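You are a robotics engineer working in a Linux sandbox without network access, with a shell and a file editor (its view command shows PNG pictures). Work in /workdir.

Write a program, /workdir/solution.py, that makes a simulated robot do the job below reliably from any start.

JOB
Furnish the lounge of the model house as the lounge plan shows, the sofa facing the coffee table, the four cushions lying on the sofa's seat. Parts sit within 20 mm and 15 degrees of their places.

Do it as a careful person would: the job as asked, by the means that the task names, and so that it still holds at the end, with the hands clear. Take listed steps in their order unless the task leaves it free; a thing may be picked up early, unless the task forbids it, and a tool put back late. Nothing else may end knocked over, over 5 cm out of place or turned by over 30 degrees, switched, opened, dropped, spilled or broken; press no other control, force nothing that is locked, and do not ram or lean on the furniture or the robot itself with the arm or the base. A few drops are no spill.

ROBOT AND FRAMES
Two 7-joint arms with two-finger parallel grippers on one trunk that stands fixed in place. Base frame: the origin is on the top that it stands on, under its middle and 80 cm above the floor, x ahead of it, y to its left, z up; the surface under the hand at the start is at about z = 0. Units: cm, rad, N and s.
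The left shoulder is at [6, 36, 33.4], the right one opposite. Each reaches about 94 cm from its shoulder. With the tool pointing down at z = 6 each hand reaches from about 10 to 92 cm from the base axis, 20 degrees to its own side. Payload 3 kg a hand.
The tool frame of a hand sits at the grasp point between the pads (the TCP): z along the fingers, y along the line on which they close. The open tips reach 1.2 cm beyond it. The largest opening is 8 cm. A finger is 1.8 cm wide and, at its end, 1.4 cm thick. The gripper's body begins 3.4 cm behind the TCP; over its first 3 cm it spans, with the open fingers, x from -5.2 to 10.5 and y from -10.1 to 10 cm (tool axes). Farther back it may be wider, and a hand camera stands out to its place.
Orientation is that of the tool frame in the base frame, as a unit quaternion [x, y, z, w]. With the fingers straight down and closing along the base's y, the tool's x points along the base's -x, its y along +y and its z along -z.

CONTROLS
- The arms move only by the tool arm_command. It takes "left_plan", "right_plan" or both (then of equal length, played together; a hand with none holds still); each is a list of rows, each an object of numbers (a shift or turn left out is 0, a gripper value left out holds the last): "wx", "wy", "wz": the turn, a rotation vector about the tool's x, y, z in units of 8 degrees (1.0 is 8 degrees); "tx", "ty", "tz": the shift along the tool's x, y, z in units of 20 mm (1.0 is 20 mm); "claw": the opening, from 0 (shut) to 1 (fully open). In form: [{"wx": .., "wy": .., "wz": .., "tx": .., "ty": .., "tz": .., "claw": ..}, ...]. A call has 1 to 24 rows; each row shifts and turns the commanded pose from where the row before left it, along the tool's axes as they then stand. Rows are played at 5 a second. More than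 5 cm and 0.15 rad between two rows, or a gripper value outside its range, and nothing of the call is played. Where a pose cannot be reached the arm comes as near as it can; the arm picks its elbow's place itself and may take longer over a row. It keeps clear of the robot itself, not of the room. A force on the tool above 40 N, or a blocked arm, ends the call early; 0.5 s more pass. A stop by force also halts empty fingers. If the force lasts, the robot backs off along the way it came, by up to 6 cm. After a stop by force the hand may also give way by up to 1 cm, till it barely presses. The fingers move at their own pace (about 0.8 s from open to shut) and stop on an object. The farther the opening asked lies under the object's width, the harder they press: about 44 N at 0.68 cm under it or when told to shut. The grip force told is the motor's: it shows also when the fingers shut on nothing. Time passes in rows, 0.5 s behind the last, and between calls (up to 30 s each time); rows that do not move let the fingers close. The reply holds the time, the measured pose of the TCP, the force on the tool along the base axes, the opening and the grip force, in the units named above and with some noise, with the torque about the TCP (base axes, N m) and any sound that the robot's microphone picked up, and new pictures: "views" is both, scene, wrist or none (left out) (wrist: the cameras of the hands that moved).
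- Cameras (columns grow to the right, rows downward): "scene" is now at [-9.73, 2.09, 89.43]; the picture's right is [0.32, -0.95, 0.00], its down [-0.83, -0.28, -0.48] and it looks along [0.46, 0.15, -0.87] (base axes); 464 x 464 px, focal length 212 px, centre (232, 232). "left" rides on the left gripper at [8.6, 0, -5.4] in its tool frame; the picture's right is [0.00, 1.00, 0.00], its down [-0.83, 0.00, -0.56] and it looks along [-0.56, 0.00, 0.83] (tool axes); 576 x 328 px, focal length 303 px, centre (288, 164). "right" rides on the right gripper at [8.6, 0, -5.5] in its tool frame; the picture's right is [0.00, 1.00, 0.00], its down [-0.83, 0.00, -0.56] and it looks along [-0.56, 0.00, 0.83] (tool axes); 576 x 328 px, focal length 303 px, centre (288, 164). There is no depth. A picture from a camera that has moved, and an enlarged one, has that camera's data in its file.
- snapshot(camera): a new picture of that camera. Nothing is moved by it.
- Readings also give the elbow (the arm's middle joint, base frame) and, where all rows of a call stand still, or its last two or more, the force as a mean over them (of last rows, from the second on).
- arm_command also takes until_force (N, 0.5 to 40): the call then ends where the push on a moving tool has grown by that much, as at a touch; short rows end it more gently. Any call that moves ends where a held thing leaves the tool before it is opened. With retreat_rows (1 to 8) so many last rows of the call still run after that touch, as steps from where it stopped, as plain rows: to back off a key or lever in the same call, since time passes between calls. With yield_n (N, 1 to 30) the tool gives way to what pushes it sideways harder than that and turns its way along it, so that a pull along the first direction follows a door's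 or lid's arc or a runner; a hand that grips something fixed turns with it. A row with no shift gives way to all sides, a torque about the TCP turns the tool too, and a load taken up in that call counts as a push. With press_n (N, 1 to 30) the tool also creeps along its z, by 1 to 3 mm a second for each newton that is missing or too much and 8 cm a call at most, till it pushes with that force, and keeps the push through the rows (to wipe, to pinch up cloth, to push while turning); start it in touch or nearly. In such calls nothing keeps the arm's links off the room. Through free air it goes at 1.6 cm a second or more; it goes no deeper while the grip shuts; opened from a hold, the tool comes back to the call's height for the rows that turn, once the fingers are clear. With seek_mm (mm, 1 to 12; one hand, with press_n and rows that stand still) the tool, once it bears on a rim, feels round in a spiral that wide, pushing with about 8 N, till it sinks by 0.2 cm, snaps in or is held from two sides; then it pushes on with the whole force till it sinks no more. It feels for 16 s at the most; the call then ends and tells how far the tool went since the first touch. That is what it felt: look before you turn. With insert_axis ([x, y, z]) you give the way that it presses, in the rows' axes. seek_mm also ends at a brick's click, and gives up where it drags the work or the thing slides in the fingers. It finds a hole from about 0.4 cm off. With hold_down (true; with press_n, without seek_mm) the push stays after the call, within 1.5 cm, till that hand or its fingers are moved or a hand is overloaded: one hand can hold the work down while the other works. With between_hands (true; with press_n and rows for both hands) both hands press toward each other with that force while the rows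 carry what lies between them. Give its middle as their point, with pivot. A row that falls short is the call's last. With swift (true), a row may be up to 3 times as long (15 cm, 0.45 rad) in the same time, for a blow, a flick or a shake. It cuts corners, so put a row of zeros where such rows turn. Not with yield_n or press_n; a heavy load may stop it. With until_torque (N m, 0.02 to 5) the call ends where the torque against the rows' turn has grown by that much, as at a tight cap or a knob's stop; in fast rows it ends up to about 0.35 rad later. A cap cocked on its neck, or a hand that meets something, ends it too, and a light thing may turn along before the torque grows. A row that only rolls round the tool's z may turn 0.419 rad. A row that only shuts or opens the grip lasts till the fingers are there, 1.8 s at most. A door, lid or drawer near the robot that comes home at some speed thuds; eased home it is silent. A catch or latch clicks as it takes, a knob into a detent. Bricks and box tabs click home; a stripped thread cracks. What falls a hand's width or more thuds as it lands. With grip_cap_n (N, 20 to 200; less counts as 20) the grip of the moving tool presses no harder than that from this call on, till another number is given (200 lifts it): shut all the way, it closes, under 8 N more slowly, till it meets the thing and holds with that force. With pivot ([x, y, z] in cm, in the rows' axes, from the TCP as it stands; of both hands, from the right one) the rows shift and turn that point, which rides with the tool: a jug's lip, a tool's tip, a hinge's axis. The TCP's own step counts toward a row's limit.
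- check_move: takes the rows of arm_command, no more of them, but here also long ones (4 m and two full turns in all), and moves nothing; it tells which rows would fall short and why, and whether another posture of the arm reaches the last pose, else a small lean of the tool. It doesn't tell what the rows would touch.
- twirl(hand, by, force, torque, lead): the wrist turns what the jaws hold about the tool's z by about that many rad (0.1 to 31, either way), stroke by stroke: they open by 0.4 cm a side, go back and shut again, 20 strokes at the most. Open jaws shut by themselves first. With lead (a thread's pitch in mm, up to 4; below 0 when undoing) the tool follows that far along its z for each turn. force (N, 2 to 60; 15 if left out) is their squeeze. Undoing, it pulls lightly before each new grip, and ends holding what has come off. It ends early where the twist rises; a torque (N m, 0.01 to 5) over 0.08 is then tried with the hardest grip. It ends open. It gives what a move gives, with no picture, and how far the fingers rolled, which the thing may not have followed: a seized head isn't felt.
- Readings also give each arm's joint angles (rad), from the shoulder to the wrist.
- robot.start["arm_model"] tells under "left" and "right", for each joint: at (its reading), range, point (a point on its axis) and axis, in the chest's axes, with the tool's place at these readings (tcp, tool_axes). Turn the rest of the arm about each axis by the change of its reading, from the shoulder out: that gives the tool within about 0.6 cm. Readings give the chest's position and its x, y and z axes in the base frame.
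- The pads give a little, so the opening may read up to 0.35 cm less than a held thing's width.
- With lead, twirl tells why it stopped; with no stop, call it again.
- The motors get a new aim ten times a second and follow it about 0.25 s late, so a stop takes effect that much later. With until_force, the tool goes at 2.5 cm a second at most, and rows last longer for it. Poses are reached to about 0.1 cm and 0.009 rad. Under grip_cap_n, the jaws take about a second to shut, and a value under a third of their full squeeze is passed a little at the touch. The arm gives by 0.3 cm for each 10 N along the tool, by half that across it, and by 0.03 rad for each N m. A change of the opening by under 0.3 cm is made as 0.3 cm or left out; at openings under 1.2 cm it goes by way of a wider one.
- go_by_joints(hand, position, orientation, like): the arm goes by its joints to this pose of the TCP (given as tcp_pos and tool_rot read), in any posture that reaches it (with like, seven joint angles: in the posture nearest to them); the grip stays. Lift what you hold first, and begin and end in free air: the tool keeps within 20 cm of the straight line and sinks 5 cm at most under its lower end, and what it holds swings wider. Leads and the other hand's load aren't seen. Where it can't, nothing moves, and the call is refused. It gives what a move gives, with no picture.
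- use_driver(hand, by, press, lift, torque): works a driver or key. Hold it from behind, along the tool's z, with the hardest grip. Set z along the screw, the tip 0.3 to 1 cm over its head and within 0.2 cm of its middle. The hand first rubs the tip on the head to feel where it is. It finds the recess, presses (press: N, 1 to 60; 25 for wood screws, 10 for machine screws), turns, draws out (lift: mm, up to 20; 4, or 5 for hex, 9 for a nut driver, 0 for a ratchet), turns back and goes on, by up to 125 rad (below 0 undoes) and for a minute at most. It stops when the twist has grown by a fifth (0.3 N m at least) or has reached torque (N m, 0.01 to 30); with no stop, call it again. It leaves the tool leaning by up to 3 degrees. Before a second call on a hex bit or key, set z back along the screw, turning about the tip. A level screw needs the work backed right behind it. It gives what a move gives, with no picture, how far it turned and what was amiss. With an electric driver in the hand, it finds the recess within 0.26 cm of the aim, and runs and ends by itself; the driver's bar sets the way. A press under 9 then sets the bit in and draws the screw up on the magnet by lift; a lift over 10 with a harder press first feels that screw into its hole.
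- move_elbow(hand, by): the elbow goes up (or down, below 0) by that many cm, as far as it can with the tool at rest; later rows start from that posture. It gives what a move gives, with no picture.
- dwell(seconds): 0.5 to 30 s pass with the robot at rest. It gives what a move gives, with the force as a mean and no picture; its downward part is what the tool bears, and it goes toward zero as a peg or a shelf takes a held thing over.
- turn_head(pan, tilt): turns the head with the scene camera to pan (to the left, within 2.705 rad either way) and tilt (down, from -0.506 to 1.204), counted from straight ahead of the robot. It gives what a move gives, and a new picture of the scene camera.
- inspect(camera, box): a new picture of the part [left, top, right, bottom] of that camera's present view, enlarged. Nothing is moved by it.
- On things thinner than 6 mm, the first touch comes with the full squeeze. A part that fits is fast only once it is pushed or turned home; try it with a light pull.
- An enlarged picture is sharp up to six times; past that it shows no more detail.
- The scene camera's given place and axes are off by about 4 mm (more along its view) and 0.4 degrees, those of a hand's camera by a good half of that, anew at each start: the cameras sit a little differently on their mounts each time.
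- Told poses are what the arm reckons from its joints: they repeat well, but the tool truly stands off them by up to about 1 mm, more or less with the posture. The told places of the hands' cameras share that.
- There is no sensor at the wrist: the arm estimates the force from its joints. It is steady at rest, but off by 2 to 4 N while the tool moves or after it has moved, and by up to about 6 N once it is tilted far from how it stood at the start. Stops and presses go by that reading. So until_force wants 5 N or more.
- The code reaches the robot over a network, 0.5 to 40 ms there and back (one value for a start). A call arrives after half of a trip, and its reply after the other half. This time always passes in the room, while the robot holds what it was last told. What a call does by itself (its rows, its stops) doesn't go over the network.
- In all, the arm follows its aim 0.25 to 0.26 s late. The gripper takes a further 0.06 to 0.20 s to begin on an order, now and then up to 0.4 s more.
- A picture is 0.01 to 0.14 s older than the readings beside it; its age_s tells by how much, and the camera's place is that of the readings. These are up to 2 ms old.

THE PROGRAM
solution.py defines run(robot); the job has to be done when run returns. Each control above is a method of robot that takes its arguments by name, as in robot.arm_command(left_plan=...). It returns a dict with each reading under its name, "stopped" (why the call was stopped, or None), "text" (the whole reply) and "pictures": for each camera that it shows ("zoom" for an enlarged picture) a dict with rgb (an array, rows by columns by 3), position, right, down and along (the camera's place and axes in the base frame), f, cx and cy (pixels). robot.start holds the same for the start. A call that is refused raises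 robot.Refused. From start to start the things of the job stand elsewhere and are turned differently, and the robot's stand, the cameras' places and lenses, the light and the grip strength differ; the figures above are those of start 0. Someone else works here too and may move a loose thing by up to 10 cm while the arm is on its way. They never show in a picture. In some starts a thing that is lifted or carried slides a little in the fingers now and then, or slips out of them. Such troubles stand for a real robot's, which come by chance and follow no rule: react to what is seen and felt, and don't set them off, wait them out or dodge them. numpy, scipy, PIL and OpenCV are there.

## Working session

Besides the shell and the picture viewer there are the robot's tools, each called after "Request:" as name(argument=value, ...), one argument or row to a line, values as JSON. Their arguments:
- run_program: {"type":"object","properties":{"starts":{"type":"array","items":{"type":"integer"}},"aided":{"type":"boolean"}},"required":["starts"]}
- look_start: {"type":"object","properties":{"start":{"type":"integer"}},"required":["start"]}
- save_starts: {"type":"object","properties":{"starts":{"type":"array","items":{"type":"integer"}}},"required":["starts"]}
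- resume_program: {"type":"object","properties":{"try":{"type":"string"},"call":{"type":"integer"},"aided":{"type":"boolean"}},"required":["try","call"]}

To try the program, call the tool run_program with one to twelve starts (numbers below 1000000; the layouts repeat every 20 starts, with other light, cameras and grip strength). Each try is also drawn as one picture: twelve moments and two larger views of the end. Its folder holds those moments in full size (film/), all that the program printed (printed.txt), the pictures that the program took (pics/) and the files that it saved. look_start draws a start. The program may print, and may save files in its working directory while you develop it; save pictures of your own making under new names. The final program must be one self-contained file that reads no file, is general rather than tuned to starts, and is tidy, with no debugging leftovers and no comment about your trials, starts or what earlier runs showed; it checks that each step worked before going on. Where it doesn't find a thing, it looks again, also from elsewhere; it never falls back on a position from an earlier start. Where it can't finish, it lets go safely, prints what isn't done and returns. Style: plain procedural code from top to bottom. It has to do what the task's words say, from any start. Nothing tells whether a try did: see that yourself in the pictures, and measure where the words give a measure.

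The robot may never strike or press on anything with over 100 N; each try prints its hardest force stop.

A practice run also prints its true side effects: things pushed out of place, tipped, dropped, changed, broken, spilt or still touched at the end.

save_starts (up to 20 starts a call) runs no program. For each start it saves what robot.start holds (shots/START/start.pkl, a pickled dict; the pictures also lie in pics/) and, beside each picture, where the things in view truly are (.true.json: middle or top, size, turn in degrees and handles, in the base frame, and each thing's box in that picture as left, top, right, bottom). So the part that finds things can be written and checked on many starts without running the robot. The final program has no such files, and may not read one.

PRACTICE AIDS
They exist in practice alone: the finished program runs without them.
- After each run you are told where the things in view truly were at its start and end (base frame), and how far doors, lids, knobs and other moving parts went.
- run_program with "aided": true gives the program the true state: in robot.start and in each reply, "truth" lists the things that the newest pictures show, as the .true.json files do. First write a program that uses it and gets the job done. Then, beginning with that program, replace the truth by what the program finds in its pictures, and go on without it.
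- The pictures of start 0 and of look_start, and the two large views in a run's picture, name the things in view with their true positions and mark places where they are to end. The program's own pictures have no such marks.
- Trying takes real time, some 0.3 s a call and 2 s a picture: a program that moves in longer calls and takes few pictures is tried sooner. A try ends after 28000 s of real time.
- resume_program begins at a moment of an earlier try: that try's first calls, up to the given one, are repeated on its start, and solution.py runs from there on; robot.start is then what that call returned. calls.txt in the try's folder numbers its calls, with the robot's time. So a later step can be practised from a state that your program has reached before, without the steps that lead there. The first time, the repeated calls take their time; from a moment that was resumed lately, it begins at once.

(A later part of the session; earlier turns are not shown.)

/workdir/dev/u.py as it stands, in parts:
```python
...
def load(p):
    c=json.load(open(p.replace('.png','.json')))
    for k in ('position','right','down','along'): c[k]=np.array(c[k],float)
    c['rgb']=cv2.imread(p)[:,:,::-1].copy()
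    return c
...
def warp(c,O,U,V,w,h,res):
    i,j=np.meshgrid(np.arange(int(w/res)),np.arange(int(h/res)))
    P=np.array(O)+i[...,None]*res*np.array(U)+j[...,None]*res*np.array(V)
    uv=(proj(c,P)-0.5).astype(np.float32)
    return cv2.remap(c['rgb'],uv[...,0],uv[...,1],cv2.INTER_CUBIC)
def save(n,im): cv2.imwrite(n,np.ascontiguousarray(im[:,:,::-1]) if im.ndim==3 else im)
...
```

Request:
run_program(
  starts=[10,11,12,13,14,15,16,17,18,19],
  aided=true,
)

```text
start 10: the program ran to its end; ended at 37 s after 34 calls; force stops 0; side effects: none; picture: runs/007_start10/film.png
truly, at the start (base frame, cm): miniature grey sofa middle [30.0, 48.0, 3.2], turned 0.0 degrees; miniature console table middle [36.4, 6.0, 1.9], turned -98.0 degrees; miniature potted palm middle [45.5, -14.7, 0.7], turned 99.0 degrees; miniature floor lamp middle [33.6, -3.6, 4.2], turned -12.0 degrees; miniature coffee table middle [39.1, -2.2, 1.1], turned 8.0 degrees; miniature box tree middle [59.7, 36.3, 12.8], turned -90.0 degrees; model house middle [45.0, 46.0, 20.6], turned -90.0 degrees; miniature log middle [58.9, 37.8, 4.7], turned -90.0 degrees; miniature log middle [58.7, 37.0, 4.4], turned -90.0 degrees; miniature log middle [59.0, 38.5, 4.4], turned -90.0 degrees; miniature log middle [58.7, 38.4, 3.5], turned -90.0 degrees; miniature log middle [59.0, 36.5, 3.4], turned -90.0 degrees; miniature log middle [58.9, 39.0, 3.4], turned -90.0 degrees; miniature armchair middle [48.0, -4.5, 1.8], turned -10.0 degrees; miniature armchair middle [47.5, 3.5, 1.8], turned 5.0 degrees; keep box lid middle [65.6, -15.0, 5.9], turned to -0.0 degrees (shut 0.0, open 105.0)
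truly, at the end (base frame, cm): miniature grey sofa middle [30.0, 48.0, 3.2], turned 0.0 degrees; miniature cushion middle [24.5, 5.8, 0.4], turned 167.0 degrees; miniature cushion middle [29.0, -0.2, 0.4], turned -64.0 degrees; miniature console table middle [36.4, 6.0, 1.9], turned -98.0 degrees; miniature coffee table middle [39.1, -2.2, 1.1], turned 8.0 degrees; model house middle [45.0, 46.0, 20.6], turned -90.0 degrees; miniature log middle [58.7, 37.0, 4.4], turned -90.0 degrees; miniature log middle [58.9, 37.8, 4.7], turned -90.0 degrees; miniature log middle [59.0, 38.5, 4.4], turned -90.0 degrees; miniature log middle [58.9, 37.0, 3.6], turned -90.0 degrees; miniature log middle [58.7, 38.4, 3.5], turned -90.0 degrees; miniature log middle [59.0, 36.5, 3.4], turned -90.0 degrees; miniature log middle [58.7, 37.7, 3.4], turned -90.0 degrees; miniature log middle [58.9, 39.0, 3.4], turned -90.0 degrees; miniature dining chair middle [39.0, 60.8, 3.5], turned -90.0 degrees; miniature dining chair middle [42.4, 61.0, 3.5], turned -90.0 degrees
truly, parts that move: keep box lid turns from 0 (shut) to 105 (open) degrees: -0 at the start, -0 to -0 on the way, -0 at the end; curing box door turns from 0 (shut) to 115 (open) degrees: 0 at the start, 0 to 0 on the way, 0 at the end

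start 11: the program ran to its end; ended at 37 s after 34 calls; force stops 0; side effects: none; picture: runs/007_start11/film.png
truly, at the start (base frame, cm): miniature grey sofa middle [25.0, 58.0, 3.2], turned 0.0 degrees; miniature console table middle [29.5, 15.3, 1.9], turned -105.0 degrees; miniature floor lamp middle [34.5, -5.3, 4.2], turned -74.0 degrees; miniature coffee table middle [35.0, 5.5, 1.1], turned -80.0 degrees; miniature box tree middle [54.7, 46.3, 12.8], turned -90.0 degrees; model house middle [40.0, 56.0, 20.6], turned -90.0 degrees; miniature log middle [53.9, 47.8, 4.7], turned -90.0 degrees; miniature log middle [53.7, 47.0, 4.4], turned -90.0 degrees; miniature log middle [54.0, 48.5, 4.4], turned -90.0 degrees; miniature log middle [53.7, 48.4, 3.5], turned -90.0 degrees; miniature log middle [53.9, 49.0, 3.4], turned -90.0 degrees; miniature log middle [54.0, 46.5, 3.4], turned -90.0 degrees; keep box lid middle [60.6, -5.0, 5.9], turned to -0.0 degrees (shut 0.0, open 105.0); wooden keep box middle [61.0, -5.0, 2.8], turned -90.0 degrees; miniature dining chair middle [40.9, 70.9, 3.5], turned -91.0 degrees; miniature rug middle [57.4, 11.2, 0.1], its own corners [[50.4, 16.6, 0.1], [50.3, 6.8, 0.1], [64.2, 6.0, 0.1], [64.3, 15.8, 0.1]], 100% lying open
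truly, at the end (base frame, cm): miniature grey sofa middle [25.0, 58.0, 3.2], turned 0.0 degrees; miniature console table middle [29.5, 15.3, 1.9], turned -105.0 degrees; miniature potted palm middle [25.8, 9.4, 1.1], turned -21.0 degrees; miniature coffee table middle [35.0, 5.5, 1.1], turned -80.0 degrees; model house middle [40.0, 56.0, 20.6], turned -90.0 degrees; miniature log middle [53.7, 47.0, 4.4], turned -90.0 degrees; miniature log middle [53.9, 47.8, 4.7], turned -90.0 degrees; miniature log middle [54.0, 48.5, 4.4], turned -90.0 degrees; miniature log middle [53.9, 47.0, 3.6], turned -90.0 degrees; miniature log middle [53.7, 48.4, 3.5], turned -90.0 degrees; miniature log middle [54.0, 46.5, 3.4], turned -90.0 degrees; miniature log middle [53.7, 47.7, 3.4], turned -90.0 degrees; miniature log middle [53.9, 49.0, 3.4], turned -90.0 degrees; miniature dining chair middle [34.0, 70.8, 3.5], turned -90.0 degrees; miniature dining chair middle [37.4, 71.0, 3.5], turned -90.0 degrees; miniature dining chair middle [40.9, 70.9, 3.5], turned -91.0 degrees
truly, parts that move: keep box lid turns from 0 (shut) to 105 (open) degrees: -0 at the start, -0 to -0 on the way, -0 at the end; curing box door turns from 0 (shut) to 115 (open) degrees: 0 at the start, 0 to 0 on the way, 0 at the end

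start 12: the program ran to its end; ended at 39 s after 35 calls; force stops 0; side effects: none; picture: runs/007_start12/film.png
truly, at the start (base frame, cm): miniature grey sofa middle [30.0, 28.0, 3.2], turned 0.0 degrees; miniature console table middle [34.5, -13.7, 1.9], turned -85.0 degrees; miniature floor lamp middle [41.7, -32.1, 4.2], turned 156.0 degrees; miniature coffee table middle [39.3, -22.0, 1.1], turned -25.0 degrees; miniature box tree middle [59.7, 16.3, 12.8], turned -90.0 degrees; model house middle [45.0, 26.0, 20.6], turned -90.0 degrees; miniature log middle [58.7, 17.0, 4.4], turned -90.0 degrees; miniature log middle [58.9, 17.8, 4.7], turned -90.0 degrees; miniature log middle [59.0, 18.5, 4.4], turned -90.0 degrees; miniature log middle [59.0, 16.5, 3.4], turned -90.0 degrees; miniature log middle [58.7, 18.4, 3.5], turned -90.0 degrees; miniature log middle [58.7, 17.7, 3.4], turned -90.0 degrees; miniature log middle [58.9, 19.0, 3.4], turned -90.0 degrees; keep box lid middle [65.5, -35.0, 5.9], turned to -0.0 degrees (shut 0.0, open 105.0); resin armchair print middle [48.5, -46.1, 2.2], turned 0.0 degrees; curing box door middle [51.0, -69.6, 15.2], turned to 0.0 degrees (shut 0.0, open 115.0)
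truly, at the end (base frame, cm): miniature grey sofa middle [30.0, 28.0, 3.2], turned 0.0 degrees; miniature cushion middle [26.4, -19.4, 0.4], turned 166.0 degrees; miniature console table middle [34.5, -13.7, 1.9], turned -85.0 degrees; miniature coffee table middle [39.3, -22.0, 1.1], turned -25.0 degrees; model house middle [45.0, 26.0, 20.6], turned -90.0 degrees; miniature log middle [58.7, 17.0, 4.4], turned -90.0 degrees; miniature log middle [58.9, 17.8, 4.7], turned -90.0 degrees; miniature log middle [59.0, 18.5, 4.4], turned -90.0 degrees; miniature log middle [58.7, 18.4, 3.5], turned -90.0 degrees; miniature log middle [59.0, 16.5, 3.4], turned -90.0 degrees; miniature log middle [58.7, 17.7, 3.4], turned -90.0 degrees; miniature log middle [58.9, 19.0, 3.4], turned -90.0 degrees; miniature dining chair middle [39.0, 40.8, 3.5], turned -90.0 degrees; miniature dining chair middle [42.4, 41.0, 3.5], turned -90.0 degrees; engraver hood middle [38.9, 93.0, 26.3], turned to -0.0 degrees (shut 0.0, open 135.0); miniature dining chair middle [45.9, 40.9, 3.5], turned -91.0 degrees
truly, parts that move: keep box lid turns from 0 (shut) to 105 (open) degrees: -0 at the start, -0 to -0 on the way, -0 at the end; curing box door turns from 0 (shut) to 115 (open) degrees: 0 at the start, 0 to 0 on the way, 0 at the end; engraver hood turns from 0 (shut) to 135 (open) degrees: -0 at the start, -0 to -0 on the way, -0 at the end

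start 13: the program ran to its end; ended at 38 s after 35 calls; force stops 0; side effects: none; picture: runs/007_start13/film.png
truly, at the start (base frame, cm): miniature grey sofa middle [30.0, 28.0, 3.2], turned 0.0 degrees; miniature cushion middle [45.5, -30.5, 0.5], turned 117.0 degrees; miniature console table middle [37.1, -14.1, 1.9], turned -99.0 degrees; miniature floor lamp middle [27.5, -17.4, 4.2], turned -121.0 degrees; miniature coffee table middle [40.2, -24.2, 1.1], turned -92.0 degrees; miniature box tree middle [59.7, 16.3, 12.8], turned -90.0 degrees; miniature log middle [58.9, 17.8, 4.7], turned -90.0 degrees; miniature log middle [58.7, 17.0, 4.4], turned -90.0 degrees; model house middle [45.0, 26.0, 20.6], turned -90.0 degrees; miniature armchair middle [48.0, -24.5, 1.8], turned -10.0 degrees; miniature log middle [59.0, 18.5, 4.4], turned -90.0 degrees; miniature log middle [58.7, 18.4, 3.5], turned -90.0 degrees; miniature log middle [59.0, 16.5, 3.4], turned -90.0 degrees; miniature log middle [58.9, 19.0, 3.4], turned -90.0 degrees; miniature armchair middle [47.5, -16.5, 1.8], turned 5.0 degrees; keep box lid middle [65.6, -35.0, 5.9], turned to -0.0 degrees (shut 0.0, open 105.0)
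truly, at the end (base frame, cm): miniature grey sofa middle [30.0, 28.0, 3.2], turned 0.0 degrees; miniature console table middle [37.1, -14.1, 1.9], turned -99.0 degrees; miniature floor lamp middle [27.5, -17.4, 4.2], turned -121.0 degrees; miniature coffee table middle [40.2, -24.2, 1.1], turned -92.0 degrees; model house middle [45.0, 26.0, 20.6], turned -90.0 degrees; miniature log middle [58.7, 17.0, 4.4], turned -90.0 degrees; miniature log middle [58.9, 17.8, 4.7], turned -90.0 degrees; miniature log middle [59.0, 18.5, 4.4], turned -90.0 degrees; miniature log middle [58.9, 17.0, 3.6], turned -90.0 degrees; miniature log middle [58.7, 18.4, 3.5], turned -90.0 degrees; miniature log middle [59.0, 16.5, 3.4], turned -90.0 degrees; miniature log middle [58.7, 17.7, 3.4], turned -90.0 degrees; miniature log middle [58.9, 19.0, 3.4], turned -90.0 degrees; miniature dining chair middle [39.0, 40.8, 3.5], turned -90.0 degrees; miniature dining chair middle [42.4, 41.0, 3.5], turned -90.0 degrees; engraver hood middle [38.9, 93.0, 26.3], turned to -0.0 degrees (shut 0.0, open 135.0)
truly, parts that move: keep box lid turns from 0 (shut) to 105 (open) degrees: -0 at the start, -0 to -0 on the way, -0 at the end; curing box door turns from 0 (shut) to 115 (open) degrees: 0 at the start, 0 to 0 on the way, 0 at the end; engraver hood turns from 0 (shut) to 135 (open) degrees: -0 at the start, -0 to -0 on the way, -0 at the end

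start 14: the program ran to its end; ended at 38 s after 35 calls; force stops 0; side effects: none; picture: runs/007_start14/film.png
truly, at the start (base frame, cm): miniature grey sofa middle [30.0, 28.0, 3.2], turned 0.0 degrees; miniature console table middle [35.4, -14.5, 1.9], turned -74.0 degrees; miniature floor lamp middle [24.5, -26.7, 4.2], turned -151.0 degrees; miniature coffee table middle [36.0, -21.5, 1.1], turned -93.0 degrees; miniature box tree middle [59.7, 16.3, 12.8], turned -90.0 degrees; miniature log middle [58.7, 17.0, 4.4], turned -90.0 degrees; miniature log middle [58.9, 17.8, 4.7], turned -90.0 degrees; keep box lid middle [65.6, -35.0, 5.9], turned to -0.0 degrees (shut 0.0, open 105.0); resin armchair print middle [48.5, -46.1, 2.2], turned 0.0 degrees; miniature log middle [59.0, 18.5, 4.4], turned -90.0 degrees; miniature log middle [58.7, 18.4, 3.5], turned -90.0 degrees; floor veneer strip middle [52.0, -35.7, 0.1], turned 2.0 degrees; floor veneer strip middle [52.0, -32.5, 0.1], turned 0.0 degrees; soft dusting brush middle [37.5, -39.6, 0.5], turned -1.0 degrees; model house middle [45.0, 26.0, 20.6], turned -90.0 degrees; miniature armchair middle [48.0, -24.5, 1.8], turned -10.0 degrees
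truly, at the end (base frame, cm): miniature grey sofa middle [30.0, 28.0, 3.2], turned 0.0 degrees; miniature cushion middle [25.4, -14.6, 0.4], turned -32.0 degrees; miniature cushion middle [29.5, -21.1, 0.4], turned -81.0 degrees; miniature console table middle [35.4, -14.5, 1.9], turned -74.0 degrees; miniature coffee table middle [36.0, -21.5, 1.1], turned -93.0 degrees; model house middle [45.0, 26.0, 20.6], turned -90.0 degrees; miniature log middle [58.7, 17.0, 4.4], turned -90.0 degrees; miniature log middle [58.9, 17.8, 4.7], turned -90.0 degrees; miniature log middle [59.0, 18.5, 4.4], turned -90.0 degrees; miniature log middle [58.9, 17.0, 3.6], turned -90.0 degrees; miniature log middle [58.7, 18.4, 3.5], turned -90.0 degrees; miniature log middle [59.0, 16.5, 3.4], turned -90.0 degrees; miniature log middle [58.7, 17.7, 3.4], turned -90.0 degrees; miniature log middle [58.9, 19.0, 3.4], turned -90.0 degrees; miniature dining chair middle [39.0, 40.8, 3.5], turned -90.0 degrees; miniature dining chair middle [42.4, 41.0, 3.5], turned -90.0 degrees
truly, parts that move: keep box lid turns from 0 (shut) to 105 (open) degrees: -0 at the start, -0 to -0 on the way, -0 at the end; curing box door turns from 0 (shut) to 115 (open) degrees: 0 at the start, 0 to 0 on the way, 0 at the end; engraver hood turns from 0 (shut) to 135 (open) degrees: -0 at the start, -0 to -0 on the way, -0 at the end

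start 15: the program ran to its end; ended at 38 s after 35 calls; force stops 0; side effects: none; picture: runs/007_start15/film.png
truly, at the start (base frame, cm): miniature grey sofa middle [30.0, 28.0, 3.2], turned 0.0 degrees; miniature console table middle [32.7, -15.8, 1.9], turned -89.0 degrees; miniature floor lamp middle [45.7, -31.7, 4.2], turned 35.0 degrees; miniature coffee table middle [38.9, -21.8, 1.1], turned -91.0 degrees; miniature box tree middle [59.7, 16.3, 12.8], turned -90.0 degrees; model house middle [45.0, 26.0, 20.6], turned -90.0 degrees; miniature log middle [58.9, 17.8, 4.7], turned -90.0 degrees; miniature log middle [58.7, 17.0, 4.4], turned -90.0 degrees; miniature log middle [59.0, 18.5, 4.4], turned -90.0 degrees; miniature log middle [58.7, 18.4, 3.5], turned -90.0 degrees; miniature log middle [59.0, 16.5, 3.4], turned -90.0 degrees; miniature log middle [58.9, 19.0, 3.4], turned -90.0 degrees; keep box lid middle [65.6, -35.0, 5.9], turned to -0.0 degrees (shut 0.0, open 105.0); miniature armchair middle [48.0, -24.5, 1.8], turned -10.0 degrees; resin armchair print middle [48.5, -46.1, 2.2], turned 0.0 degrees; floor veneer strip middle [52.0, -35.7, 0.1], turned 2.0 degrees
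truly, at the end (base frame, cm): miniature grey sofa middle [30.0, 28.0, 3.2], turned 0.0 degrees; miniature console table middle [32.7, -15.8, 1.9], turned -89.0 degrees; miniature coffee table middle [38.9, -21.8, 1.1], turned -91.0 degrees; model house middle [45.0, 26.0, 20.6], turned -90.0 degrees; miniature log middle [58.7, 17.0, 4.4], turned -90.0 degrees; miniature log middle [58.9, 17.8, 4.7], turned -90.0 degrees; miniature log middle [59.0, 18.5, 4.4], turned -90.0 degrees; miniature log middle [58.9, 17.0, 3.6], turned -90.0 degrees; miniature log middle [58.7, 18.4, 3.5], turned -90.0 degrees; miniature log middle [59.0, 16.5, 3.4], turned -90.0 degrees; miniature log middle [58.7, 17.7, 3.4], turned -90.0 degrees; miniature log middle [58.9, 19.0, 3.4], turned -90.0 degrees; miniature dining chair middle [39.0, 40.8, 3.5], turned -90.0 degrees; miniature dining chair middle [42.4, 41.0, 3.5], turned -90.0 degrees; engraver hood middle [38.9, 93.0, 26.3], turned to -0.0 degrees (shut 0.0, open 135.0); miniature dining chair middle [45.9, 40.9, 3.5], turned -90.0 degrees
truly, parts that move: keep box lid turns from 0 (shut) to 105 (open) degrees: -0 at the start, -0 to -0 on the way, -0 at the end; curing box door turns from 0 (shut) to 115 (open) degrees: 0 at the start, 0 to 0 on the way, 0 at the end; engraver hood turns from 0 (shut) to 135 (open) degrees: -0 at the start, -0 to -0 on the way, -0 at the end; right work clamp turns from 0 (shut) to 90 (open) degrees: 90 at the start, 90 to 90 on the way, 90 at the end

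start 16: the program ran to its end; ended at 39 s after 35 calls; force stops 0; side effects: none; picture: runs/007_start16/film.png
truly, at the start (base frame, cm): miniature grey sofa middle [30.0, 28.0, 3.2], turned 0.0 degrees; miniature console table middle [36.6, -15.0, 1.9], turned -89.0 degrees; miniature floor lamp middle [41.5, -33.1, 4.2], turned 6.0 degrees; miniature coffee table middle [38.7, -22.5, 1.1], turned 17.0 degrees; miniature box tree middle [59.7, 16.3, 12.8], turned -90.0 degrees; keep box lid middle [65.5, -35.0, 5.9], turned to -0.0 degrees (shut 0.0, open 105.0); miniature armchair middle [48.0, -24.5, 1.8], turned -10.0 degrees; floor veneer strip middle [52.0, -32.5, 0.1], turned 0.0 degrees; miniature log middle [58.9, 17.8, 4.7], turned -90.0 degrees; miniature log middle [58.7, 17.0, 4.4], turned -90.0 degrees; floor veneer strip middle [52.0, -35.7, 0.1], turned 2.0 degrees; miniature log middle [59.0, 18.5, 4.4], turned -90.0 degrees; miniature armchair middle [47.5, -16.5, 1.8], turned 5.0 degrees; miniature log middle [58.7, 18.4, 3.5], turned -90.0 degrees; model house middle [45.0, 26.0, 20.6], turned -90.0 degrees; miniature log middle [58.9, 19.0, 3.4], turned -90.0 degrees
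truly, at the end (base frame, cm): miniature grey sofa middle [30.0, 28.0, 3.2], turned 0.0 degrees; miniature cushion middle [26.4, -15.7, 0.4], turned -106.0 degrees; miniature console table middle [36.6, -15.0, 1.9], turned -89.0 degrees; miniature potted palm middle [29.0, -20.3, 1.1], turned 49.0 degrees; miniature coffee table middle [38.7, -22.5, 1.1], turned 17.0 degrees; model house middle [45.0, 26.0, 20.6], turned -90.0 degrees; miniature log middle [58.7, 17.0, 4.4], turned -90.0 degrees; miniature log middle [58.9, 17.8, 4.7], turned -90.0 degrees; miniature log middle [59.0, 18.5, 4.4], turned -90.0 degrees; miniature log middle [58.9, 17.0, 3.6], turned -90.0 degrees; miniature log middle [58.7, 18.4, 3.5], turned -90.0 degrees; miniature log middle [59.0, 16.5, 3.4], turned -90.0 degrees; miniature log middle [58.7, 17.7, 3.4], turned -90.0 degrees; miniature log middle [58.9, 19.0, 3.4], turned -90.0 degrees; miniature dining chair middle [39.0, 40.8, 3.5], turned -90.0 degrees; miniature dining chair middle [42.4, 41.0, 3.5], turned -90.0 degrees
truly, parts that move: keep box lid turns from 0 (shut) to 105 (open) degrees: -0 at the start, -0 to -0 on the way, -0 at the end; curing box door turns from 0 (shut) to 115 (open) degrees: 0 at the start, 0 to 0 on the way, 0 at the end

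start 17: the program ran to its end; ended at 39 s after 35 calls; force stops 0; side effects: none; picture: runs/007_start17/film.png
truly, at the start (base frame, cm): miniature grey sofa middle [30.0, 28.0, 3.2], turned 0.0 degrees; miniature console table middle [36.8, -13.5, 1.9], turned -90.0 degrees; miniature floor lamp middle [37.1, -35.1, 4.2], turned 18.0 degrees; miniature coffee table middle [49.5, -32.6, 1.1], turned 179.0 degrees; keep box lid middle [65.6, -35.0, 5.9], turned to -0.0 degrees (shut 0.0, open 105.0); miniature box tree middle [59.7, 16.3, 12.8], turned -90.0 degrees; wooden keep box middle [66.0, -35.0, 2.8], turned -90.0 degrees; floor veneer strip middle [52.0, -35.7, 0.1], turned 2.0 degrees; resin armchair print middle [48.5, -46.1, 2.2], turned 0.0 degrees; floor veneer strip middle [52.0, -32.5, 0.1], turned 0.0 degrees; miniature armchair middle [48.0, -24.5, 1.8], turned -10.0 degrees; sanding block middle [66.0, -48.5, 1.5], turned 0.0 degrees; steel drip tray middle [48.5, -49.6, 0.6], turned -90.0 degrees; soft dusting brush middle [37.5, -39.6, 0.5], turned -1.0 degrees; resin footstool print middle [48.5, -53.6, 1.5], turned 0.0 degrees; miniature log middle [58.9, 17.8, 4.7], turned -90.0 degrees
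truly, at the end (base frame, cm): miniature grey sofa middle [30.0, 28.0, 3.2], turned 0.0 degrees; miniature cushion middle [26.6, -13.5, 0.4], turned -68.0 degrees; miniature console table middle [36.8, -13.5, 1.9], turned -90.0 degrees; miniature potted palm middle [33.3, -19.3, 1.1], turned -41.0 degrees; model house middle [45.0, 26.0, 20.6], turned -90.0 degrees; miniature log middle [58.7, 17.0, 4.4], turned -90.0 degrees; miniature log middle [58.9, 17.8, 4.7], turned -90.0 degrees; miniature log middle [59.0, 18.5, 4.4], turned -90.0 degrees; miniature log middle [58.9, 17.0, 3.6], turned -90.0 degrees; miniature log middle [58.7, 18.4, 3.5], turned -90.0 degrees; miniature log middle [59.0, 16.5, 3.4], turned -90.0 degrees; miniature log middle [58.7, 17.7, 3.4], turned -90.0 degrees; miniature log middle [58.9, 19.0, 3.4], turned -90.0 degrees; miniature dining chair middle [39.0, 40.8, 3.5], turned -90.0 degrees; miniature dining chair middle [42.4, 41.0, 3.5], turned -90.0 degrees; engraver hood middle [38.9, 93.0, 26.3], turned to -0.0 degrees (shut 0.0, open 135.0)
truly, parts that move: keep box lid turns from 0 (shut) to 105 (open) degrees: -0 at the start, -0 to -0 on the way, -0 at the end; curing box door turns from 0 (shut) to 115 (open) degrees: 0 at the start, 0 to 0 on the way, 0 at the end; engraver hood turns from 0 (shut) to 135 (open) degrees: -0 at the start, -0 to -0 on the way, -0 at the end

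start 18: the program ran to its end; ended at 36 s after 34 calls; force stops 0; side effects: none; picture: runs/007_start18/film.png
truly, at the start (base frame, cm): miniature grey sofa middle [30.0, 68.0, 3.2], turned 0.0 degrees; miniature console table middle [35.8, 24.7, 1.9], turned -85.0 degrees; miniature floor lamp middle [46.4, 9.5, 4.2], turned -177.0 degrees; miniature coffee table middle [33.3, 18.5, 1.1], turned -89.0 degrees; miniature box tree middle [59.7, 56.3, 12.8], turned -90.0 degrees; model house middle [45.0, 66.0, 20.6], turned -90.0 degrees; miniature log middle [58.9, 57.8, 4.7], turned -90.0 degrees; miniature log middle [58.7, 57.0, 4.4], turned -90.0 degrees; miniature log middle [59.0, 58.5, 4.4], turned -90.0 degrees; miniature log middle [58.7, 58.4, 3.5], turned -90.0 degrees; miniature log middle [59.0, 56.5, 3.4], turned -90.0 degrees; miniature log middle [58.9, 59.0, 3.4], turned -90.0 degrees; keep box lid middle [65.6, 5.0, 5.9], turned to -0.0 degrees (shut 0.0, open 105.0); miniature armchair middle [48.0, 15.5, 1.8], turned -10.0 degrees; resin armchair print middle [48.5, -6.1, 2.2], turned 0.0 degrees; miniature dining chair middle [39.0, 80.8, 3.5], turned -90.0 degrees
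truly, at the end (base frame, cm): miniature grey sofa middle [30.0, 68.0, 3.2], turned 0.0 degrees; miniature console table middle [35.8, 24.7, 1.9], turned -85.0 degrees; miniature coffee table middle [33.3, 18.5, 1.1], turned -89.0 degrees; model house middle [45.0, 66.0, 20.6], turned -90.0 degrees; miniature log middle [58.7, 57.0, 4.4], turned -90.0 degrees; miniature log middle [58.9, 57.8, 4.7], turned -90.0 degrees; miniature log middle [59.0, 58.5, 4.4], turned -90.0 degrees; miniature log middle [58.9, 57.0, 3.6], turned -90.0 degrees; miniature log middle [58.7, 58.4, 3.5], turned -90.0 degrees; miniature log middle [59.0, 56.5, 3.4], turned -90.0 degrees; miniature log middle [58.7, 57.7, 3.4], turned -90.0 degrees; miniature log middle [58.9, 59.0, 3.4], turned -90.0 degrees; miniature dining chair middle [39.0, 80.8, 3.5], turned -90.0 degrees; miniature dining chair middle [42.4, 81.0, 3.5], turned -90.0 degrees; miniature dining chair middle [45.9, 80.9, 3.5], turned -91.0 degrees; miniature dining table middle [42.8, 84.4, 3.4], turned -90.0 degrees
truly, parts that move: keep box lid turns from 0 (shut) to 105 (open) degrees: -0 at the start, -0 to -0 on the way, -0 at the end; curing box door turns from 0 (shut) to 115 (open) degrees: 0 at the start, 0 to 0 on the way, 0 at the end

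start 19: the program ran to its end; ended at 36 s after 34 calls; force stops 0; side effects: none; picture: runs/007_start19/film.png
truly, at the start (base frame, cm): miniature grey sofa middle [30.0, 63.0, 3.2], turned 0.0 degrees; miniature console table middle [32.6, 18.2, 1.9], turned -109.0 degrees; miniature floor lamp middle [32.2, 0.7, 4.2], turned -175.0 degrees; miniature coffee table middle [40.8, 8.0, 1.1], turned 12.0 degrees; miniature box tree middle [59.7, 51.3, 12.8], turned -90.0 degrees; model house middle [45.0, 61.0, 20.6], turned -90.0 degrees; keep box lid middle [65.6, 0.0, 5.9], turned to -0.0 degrees (shut 0.0, open 105.0); miniature log middle [58.9, 52.8, 4.7], turned -90.0 degrees; miniature log middle [58.7, 52.0, 4.4], turned -90.0 degrees; miniature log middle [59.0, 53.5, 4.4], turned -90.0 degrees; miniature log middle [58.7, 53.4, 3.5], turned -90.0 degrees; miniature log middle [59.0, 51.5, 3.4], turned -90.0 degrees; miniature log middle [58.9, 54.0, 3.4], turned -90.0 degrees; miniature armchair middle [48.0, 10.5, 1.8], turned -10.0 degrees; wooden keep box middle [66.0, 0.0, 2.8], turned -90.0 degrees; floor veneer strip middle [52.0, 2.5, 0.1], turned 0.0 degrees
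truly, at the end (base frame, cm): miniature grey sofa middle [30.0, 63.0, 3.2], turned 0.0 degrees; miniature console table middle [32.6, 18.2, 1.9], turned -109.0 degrees; model house middle [45.0, 61.0, 20.6], turned -90.0 degrees; miniature log middle [58.7, 52.0, 4.4], turned -90.0 degrees; miniature log middle [58.9, 52.8, 4.7], turned -90.0 degrees; miniature log middle [59.0, 53.5, 4.4], turned -90.0 degrees; miniature log middle [58.9, 52.0, 3.6], turned -90.0 degrees; miniature log middle [58.7, 53.4, 3.5], turned -90.0 degrees; miniature log middle [59.0, 51.5, 3.4], turned -90.0 degrees; miniature log middle [58.7, 52.7, 3.4], turned -90.0 degrees; miniature log middle [58.9, 54.0, 3.4], turned -90.0 degrees; miniature dining chair middle [39.0, 75.8, 3.5], turned -90.0 degrees; miniature dining chair middle [42.4, 76.0, 3.5], turned -90.0 degrees; miniature dining chair middle [45.9, 75.9, 3.5], turned -90.0 degrees; miniature dining table middle [42.8, 79.4, 3.4], turned -90.0 degrees; miniature armchair middle [47.5, 18.5, 1.8], turned 5.0 degrees
truly, parts that move: keep box lid turns from 0 (shut) to 105 (open) degrees: -0 at the start, -0 to -0 on the way, -0 at the end
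```

```bash
cd /workdir
cat >> dev/u.py <<'E'
import glob
def data(s):
    return pickle.load(open(glob.glob('runs/00[67]_start%d/data.pkl'%s)[0],'rb'))
def truths(D):
    T=[]
    for k,v in D.items():
        if isinstance(v,tuple):
            for t in v[1]:
                if not any(t['name']==o['name'] and np.linalg.norm(np.subtract(t['centre'],o['centre']))<0.3 for o in T): T.append(t)
    return T
E
python3 - <<'E'
import sys; sys.path.insert(0,'dev')
from u import *
for s in range(20):
    D=data(s);T=truths(D);H=D['H']
    o=[]
    for n,k in (('cushion','c'),('palm','P'),('floor lamp','L'),('coffee','T'),('console','C')):
        for t in T:
            if n in t['name']: o.append('%s(%.0f,%.0f%s)'%(k,t['centre'][0]-H[0],t['centre'][1]-H[1],' tilt%d'%t['tilt'] if t['tilt'] else ''))
    print(s,H[:2].astype(int),' '.join(o))
E
```

```text
0 [45 46] c(-17,-39) c(-7,-60) c(-17,-44) c(5,-59 tilt11) P(-23,-46) L(-12,-48) T(-6,-53) C(-8,-41)
1 [45 26] c(-20,-40) c(-25,-51) c(-19,-48) c(-2,-58) P(2,-57) L(-4,-53) T(-6,-48) C(-10,-41)
2 [45 26] c(-12,-47) c(2,-58) c(-18,-46) c(-25,-46) P(-26,-40) L(9,-52) T(-5,-52) C(-8,-39)
3 [45 56] c(-8,-59) c(-25,-39) c(-21,-47) c(-25,-44) P(-26,-49) L(-14,-61) T(-5,-51) C(-10,-42)
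4 [45 26] c(-26,-41) c(-20,-43) c(-6,-56) c(-25,-54 tilt13) P(-25,-50) L(-3,-52) T(-10,-48) C(-10,-42)
5 [45 26] c(-17,-44) c(-23,-42) c(-22,-51) c(-6,-60) P(-16,-50) L(-12,-60) T(-7,-46) C(-12,-39)
6 [45 51] c(-3,-56) c(-24,-48 tilt6) c(-19,-46) c(5,-57 tilt3) P(-7,-60) L(-22,-54) T(-5,-48) C(-14,-41)
7 [45 46] c(-26,-38) c(-3,-57) c(-19,-52 tilt5) c(-11,-61) P(-4,-53) L(-20,-47) T(-11,-46) C(-10,-40)
8 [45 26] c(-18,-48) c(-24,-44) c(-6,-55) c(-22,-53) P(-25,-48) L(2,-57) T(-9,-48) C(-10,-42)
9 [40 51] c(-11,-60) c(-23,-50 tilt10) c(-6,-61) c(-24,-43) P(-20,-46) L(-19,-39) T(-7,-49) C(-9,-41)
10 [45 46] c(-20,-40) c(-7,-56) c(-16,-46) c(-26,-46) P(0,-61 tilt77) L(-11,-50) T(-6,-48) C(-9,-40)
11 [40 56] c(-24,-38) c(-25,-42) c(-4,-56) c(-20,-50) P(-14,-47) L(-6,-61) T(-5,-50) C(-10,-41)
12 [45 26] c(-19,-45) c(-21,-51) c(-23,-46) c(-26,-55 tilt11) P(-25,-42) L(-3,-58) T(-6,-48) C(-10,-40)
13 [45 26] c(0,-56 tilt12) c(-26,-46) c(-23,-38) c(-5,-61) P(-12,-48) L(-18,-43) T(-5,-50) C(-8,-40)
14 [45 26] c(-25,-41) c(-24,-48) c(-20,-41) c(-16,-47) P(-7,-55) L(-20,-53) T(-9,-48) C(-10,-40)
15 [45 26] c(-20,-47) c(-24,-48) c(-20,-53) c(-25,-52) P(-13,-46) L(1,-58 tilt6) T(-6,-48) C(-12,-42)
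16 [45 26] c(-19,-42) c(-26,-49) c(-26,-42) c(-23,-56) P(-16,-46) L(-4,-59) T(-6,-48) C(-8,-41)
17 [45 26] c(-18,-40) c(-25,-44) c(-24,-37) c(-7,-55 tilt9) P(-12,-45) L(-8,-61) T(4,-59 tilt1) C(-8,-40)
18 [45 66] c(-22,-53) c(-22,-47 tilt13) c(-6,-56) c(-18,-48) P(-4,-51) L(1,-56 tilt4) T(-12,-48) C(-9,-41)
19 [45 61] c(4,-57 tilt5) c(-24,-52) c(-19,-56) c(-24,-43) P(-2,-60) L(-13,-60) T(-4,-53) C(-12,-43)
```

```bash
cd /workdir
python3 - <<'E'
import sys; sys.path.insert(0,'dev')
from u import *
ims=[];sv=[]
for s in range(20):
    D=data(s);H=D['H']
    c=D['plan'][0]
    ims.append(cv2.resize(warp(c,H+[40.2,-33,33],[0,-1,0],[-.207,0,-.978],31,27,0.1),(310,270)))
    c=D['s4'][0]
    im=warp(c,H+[10,-34,0],[0,-1,0],[-1,0,0],33,40,0.1)
    im2=warp(D['s2'][0],H+[10,-34,0],[0,-1,0],[-1,0,0],33,40,0.1); im[270:]=im2[270:]
    im2=warp(D['s0'][0],H+[10,-34,0],[0,-1,0],[-1,0,0],33,40,0.1); im[:100]=im2[:100]
    cv2.putText(im,str(s),(5,390),0,0.8,(255,0,0),2)
    sv.append(im)
save('v/a.png',np.vstack([np.hstack(ims[i:i+5]) for i in range(0,20,5)]))
save('v/b.png',np.vstack([np.hstack(sv[i:i+5]) for i in range(0,20,5)]))
E
```

```text
(no output)
```

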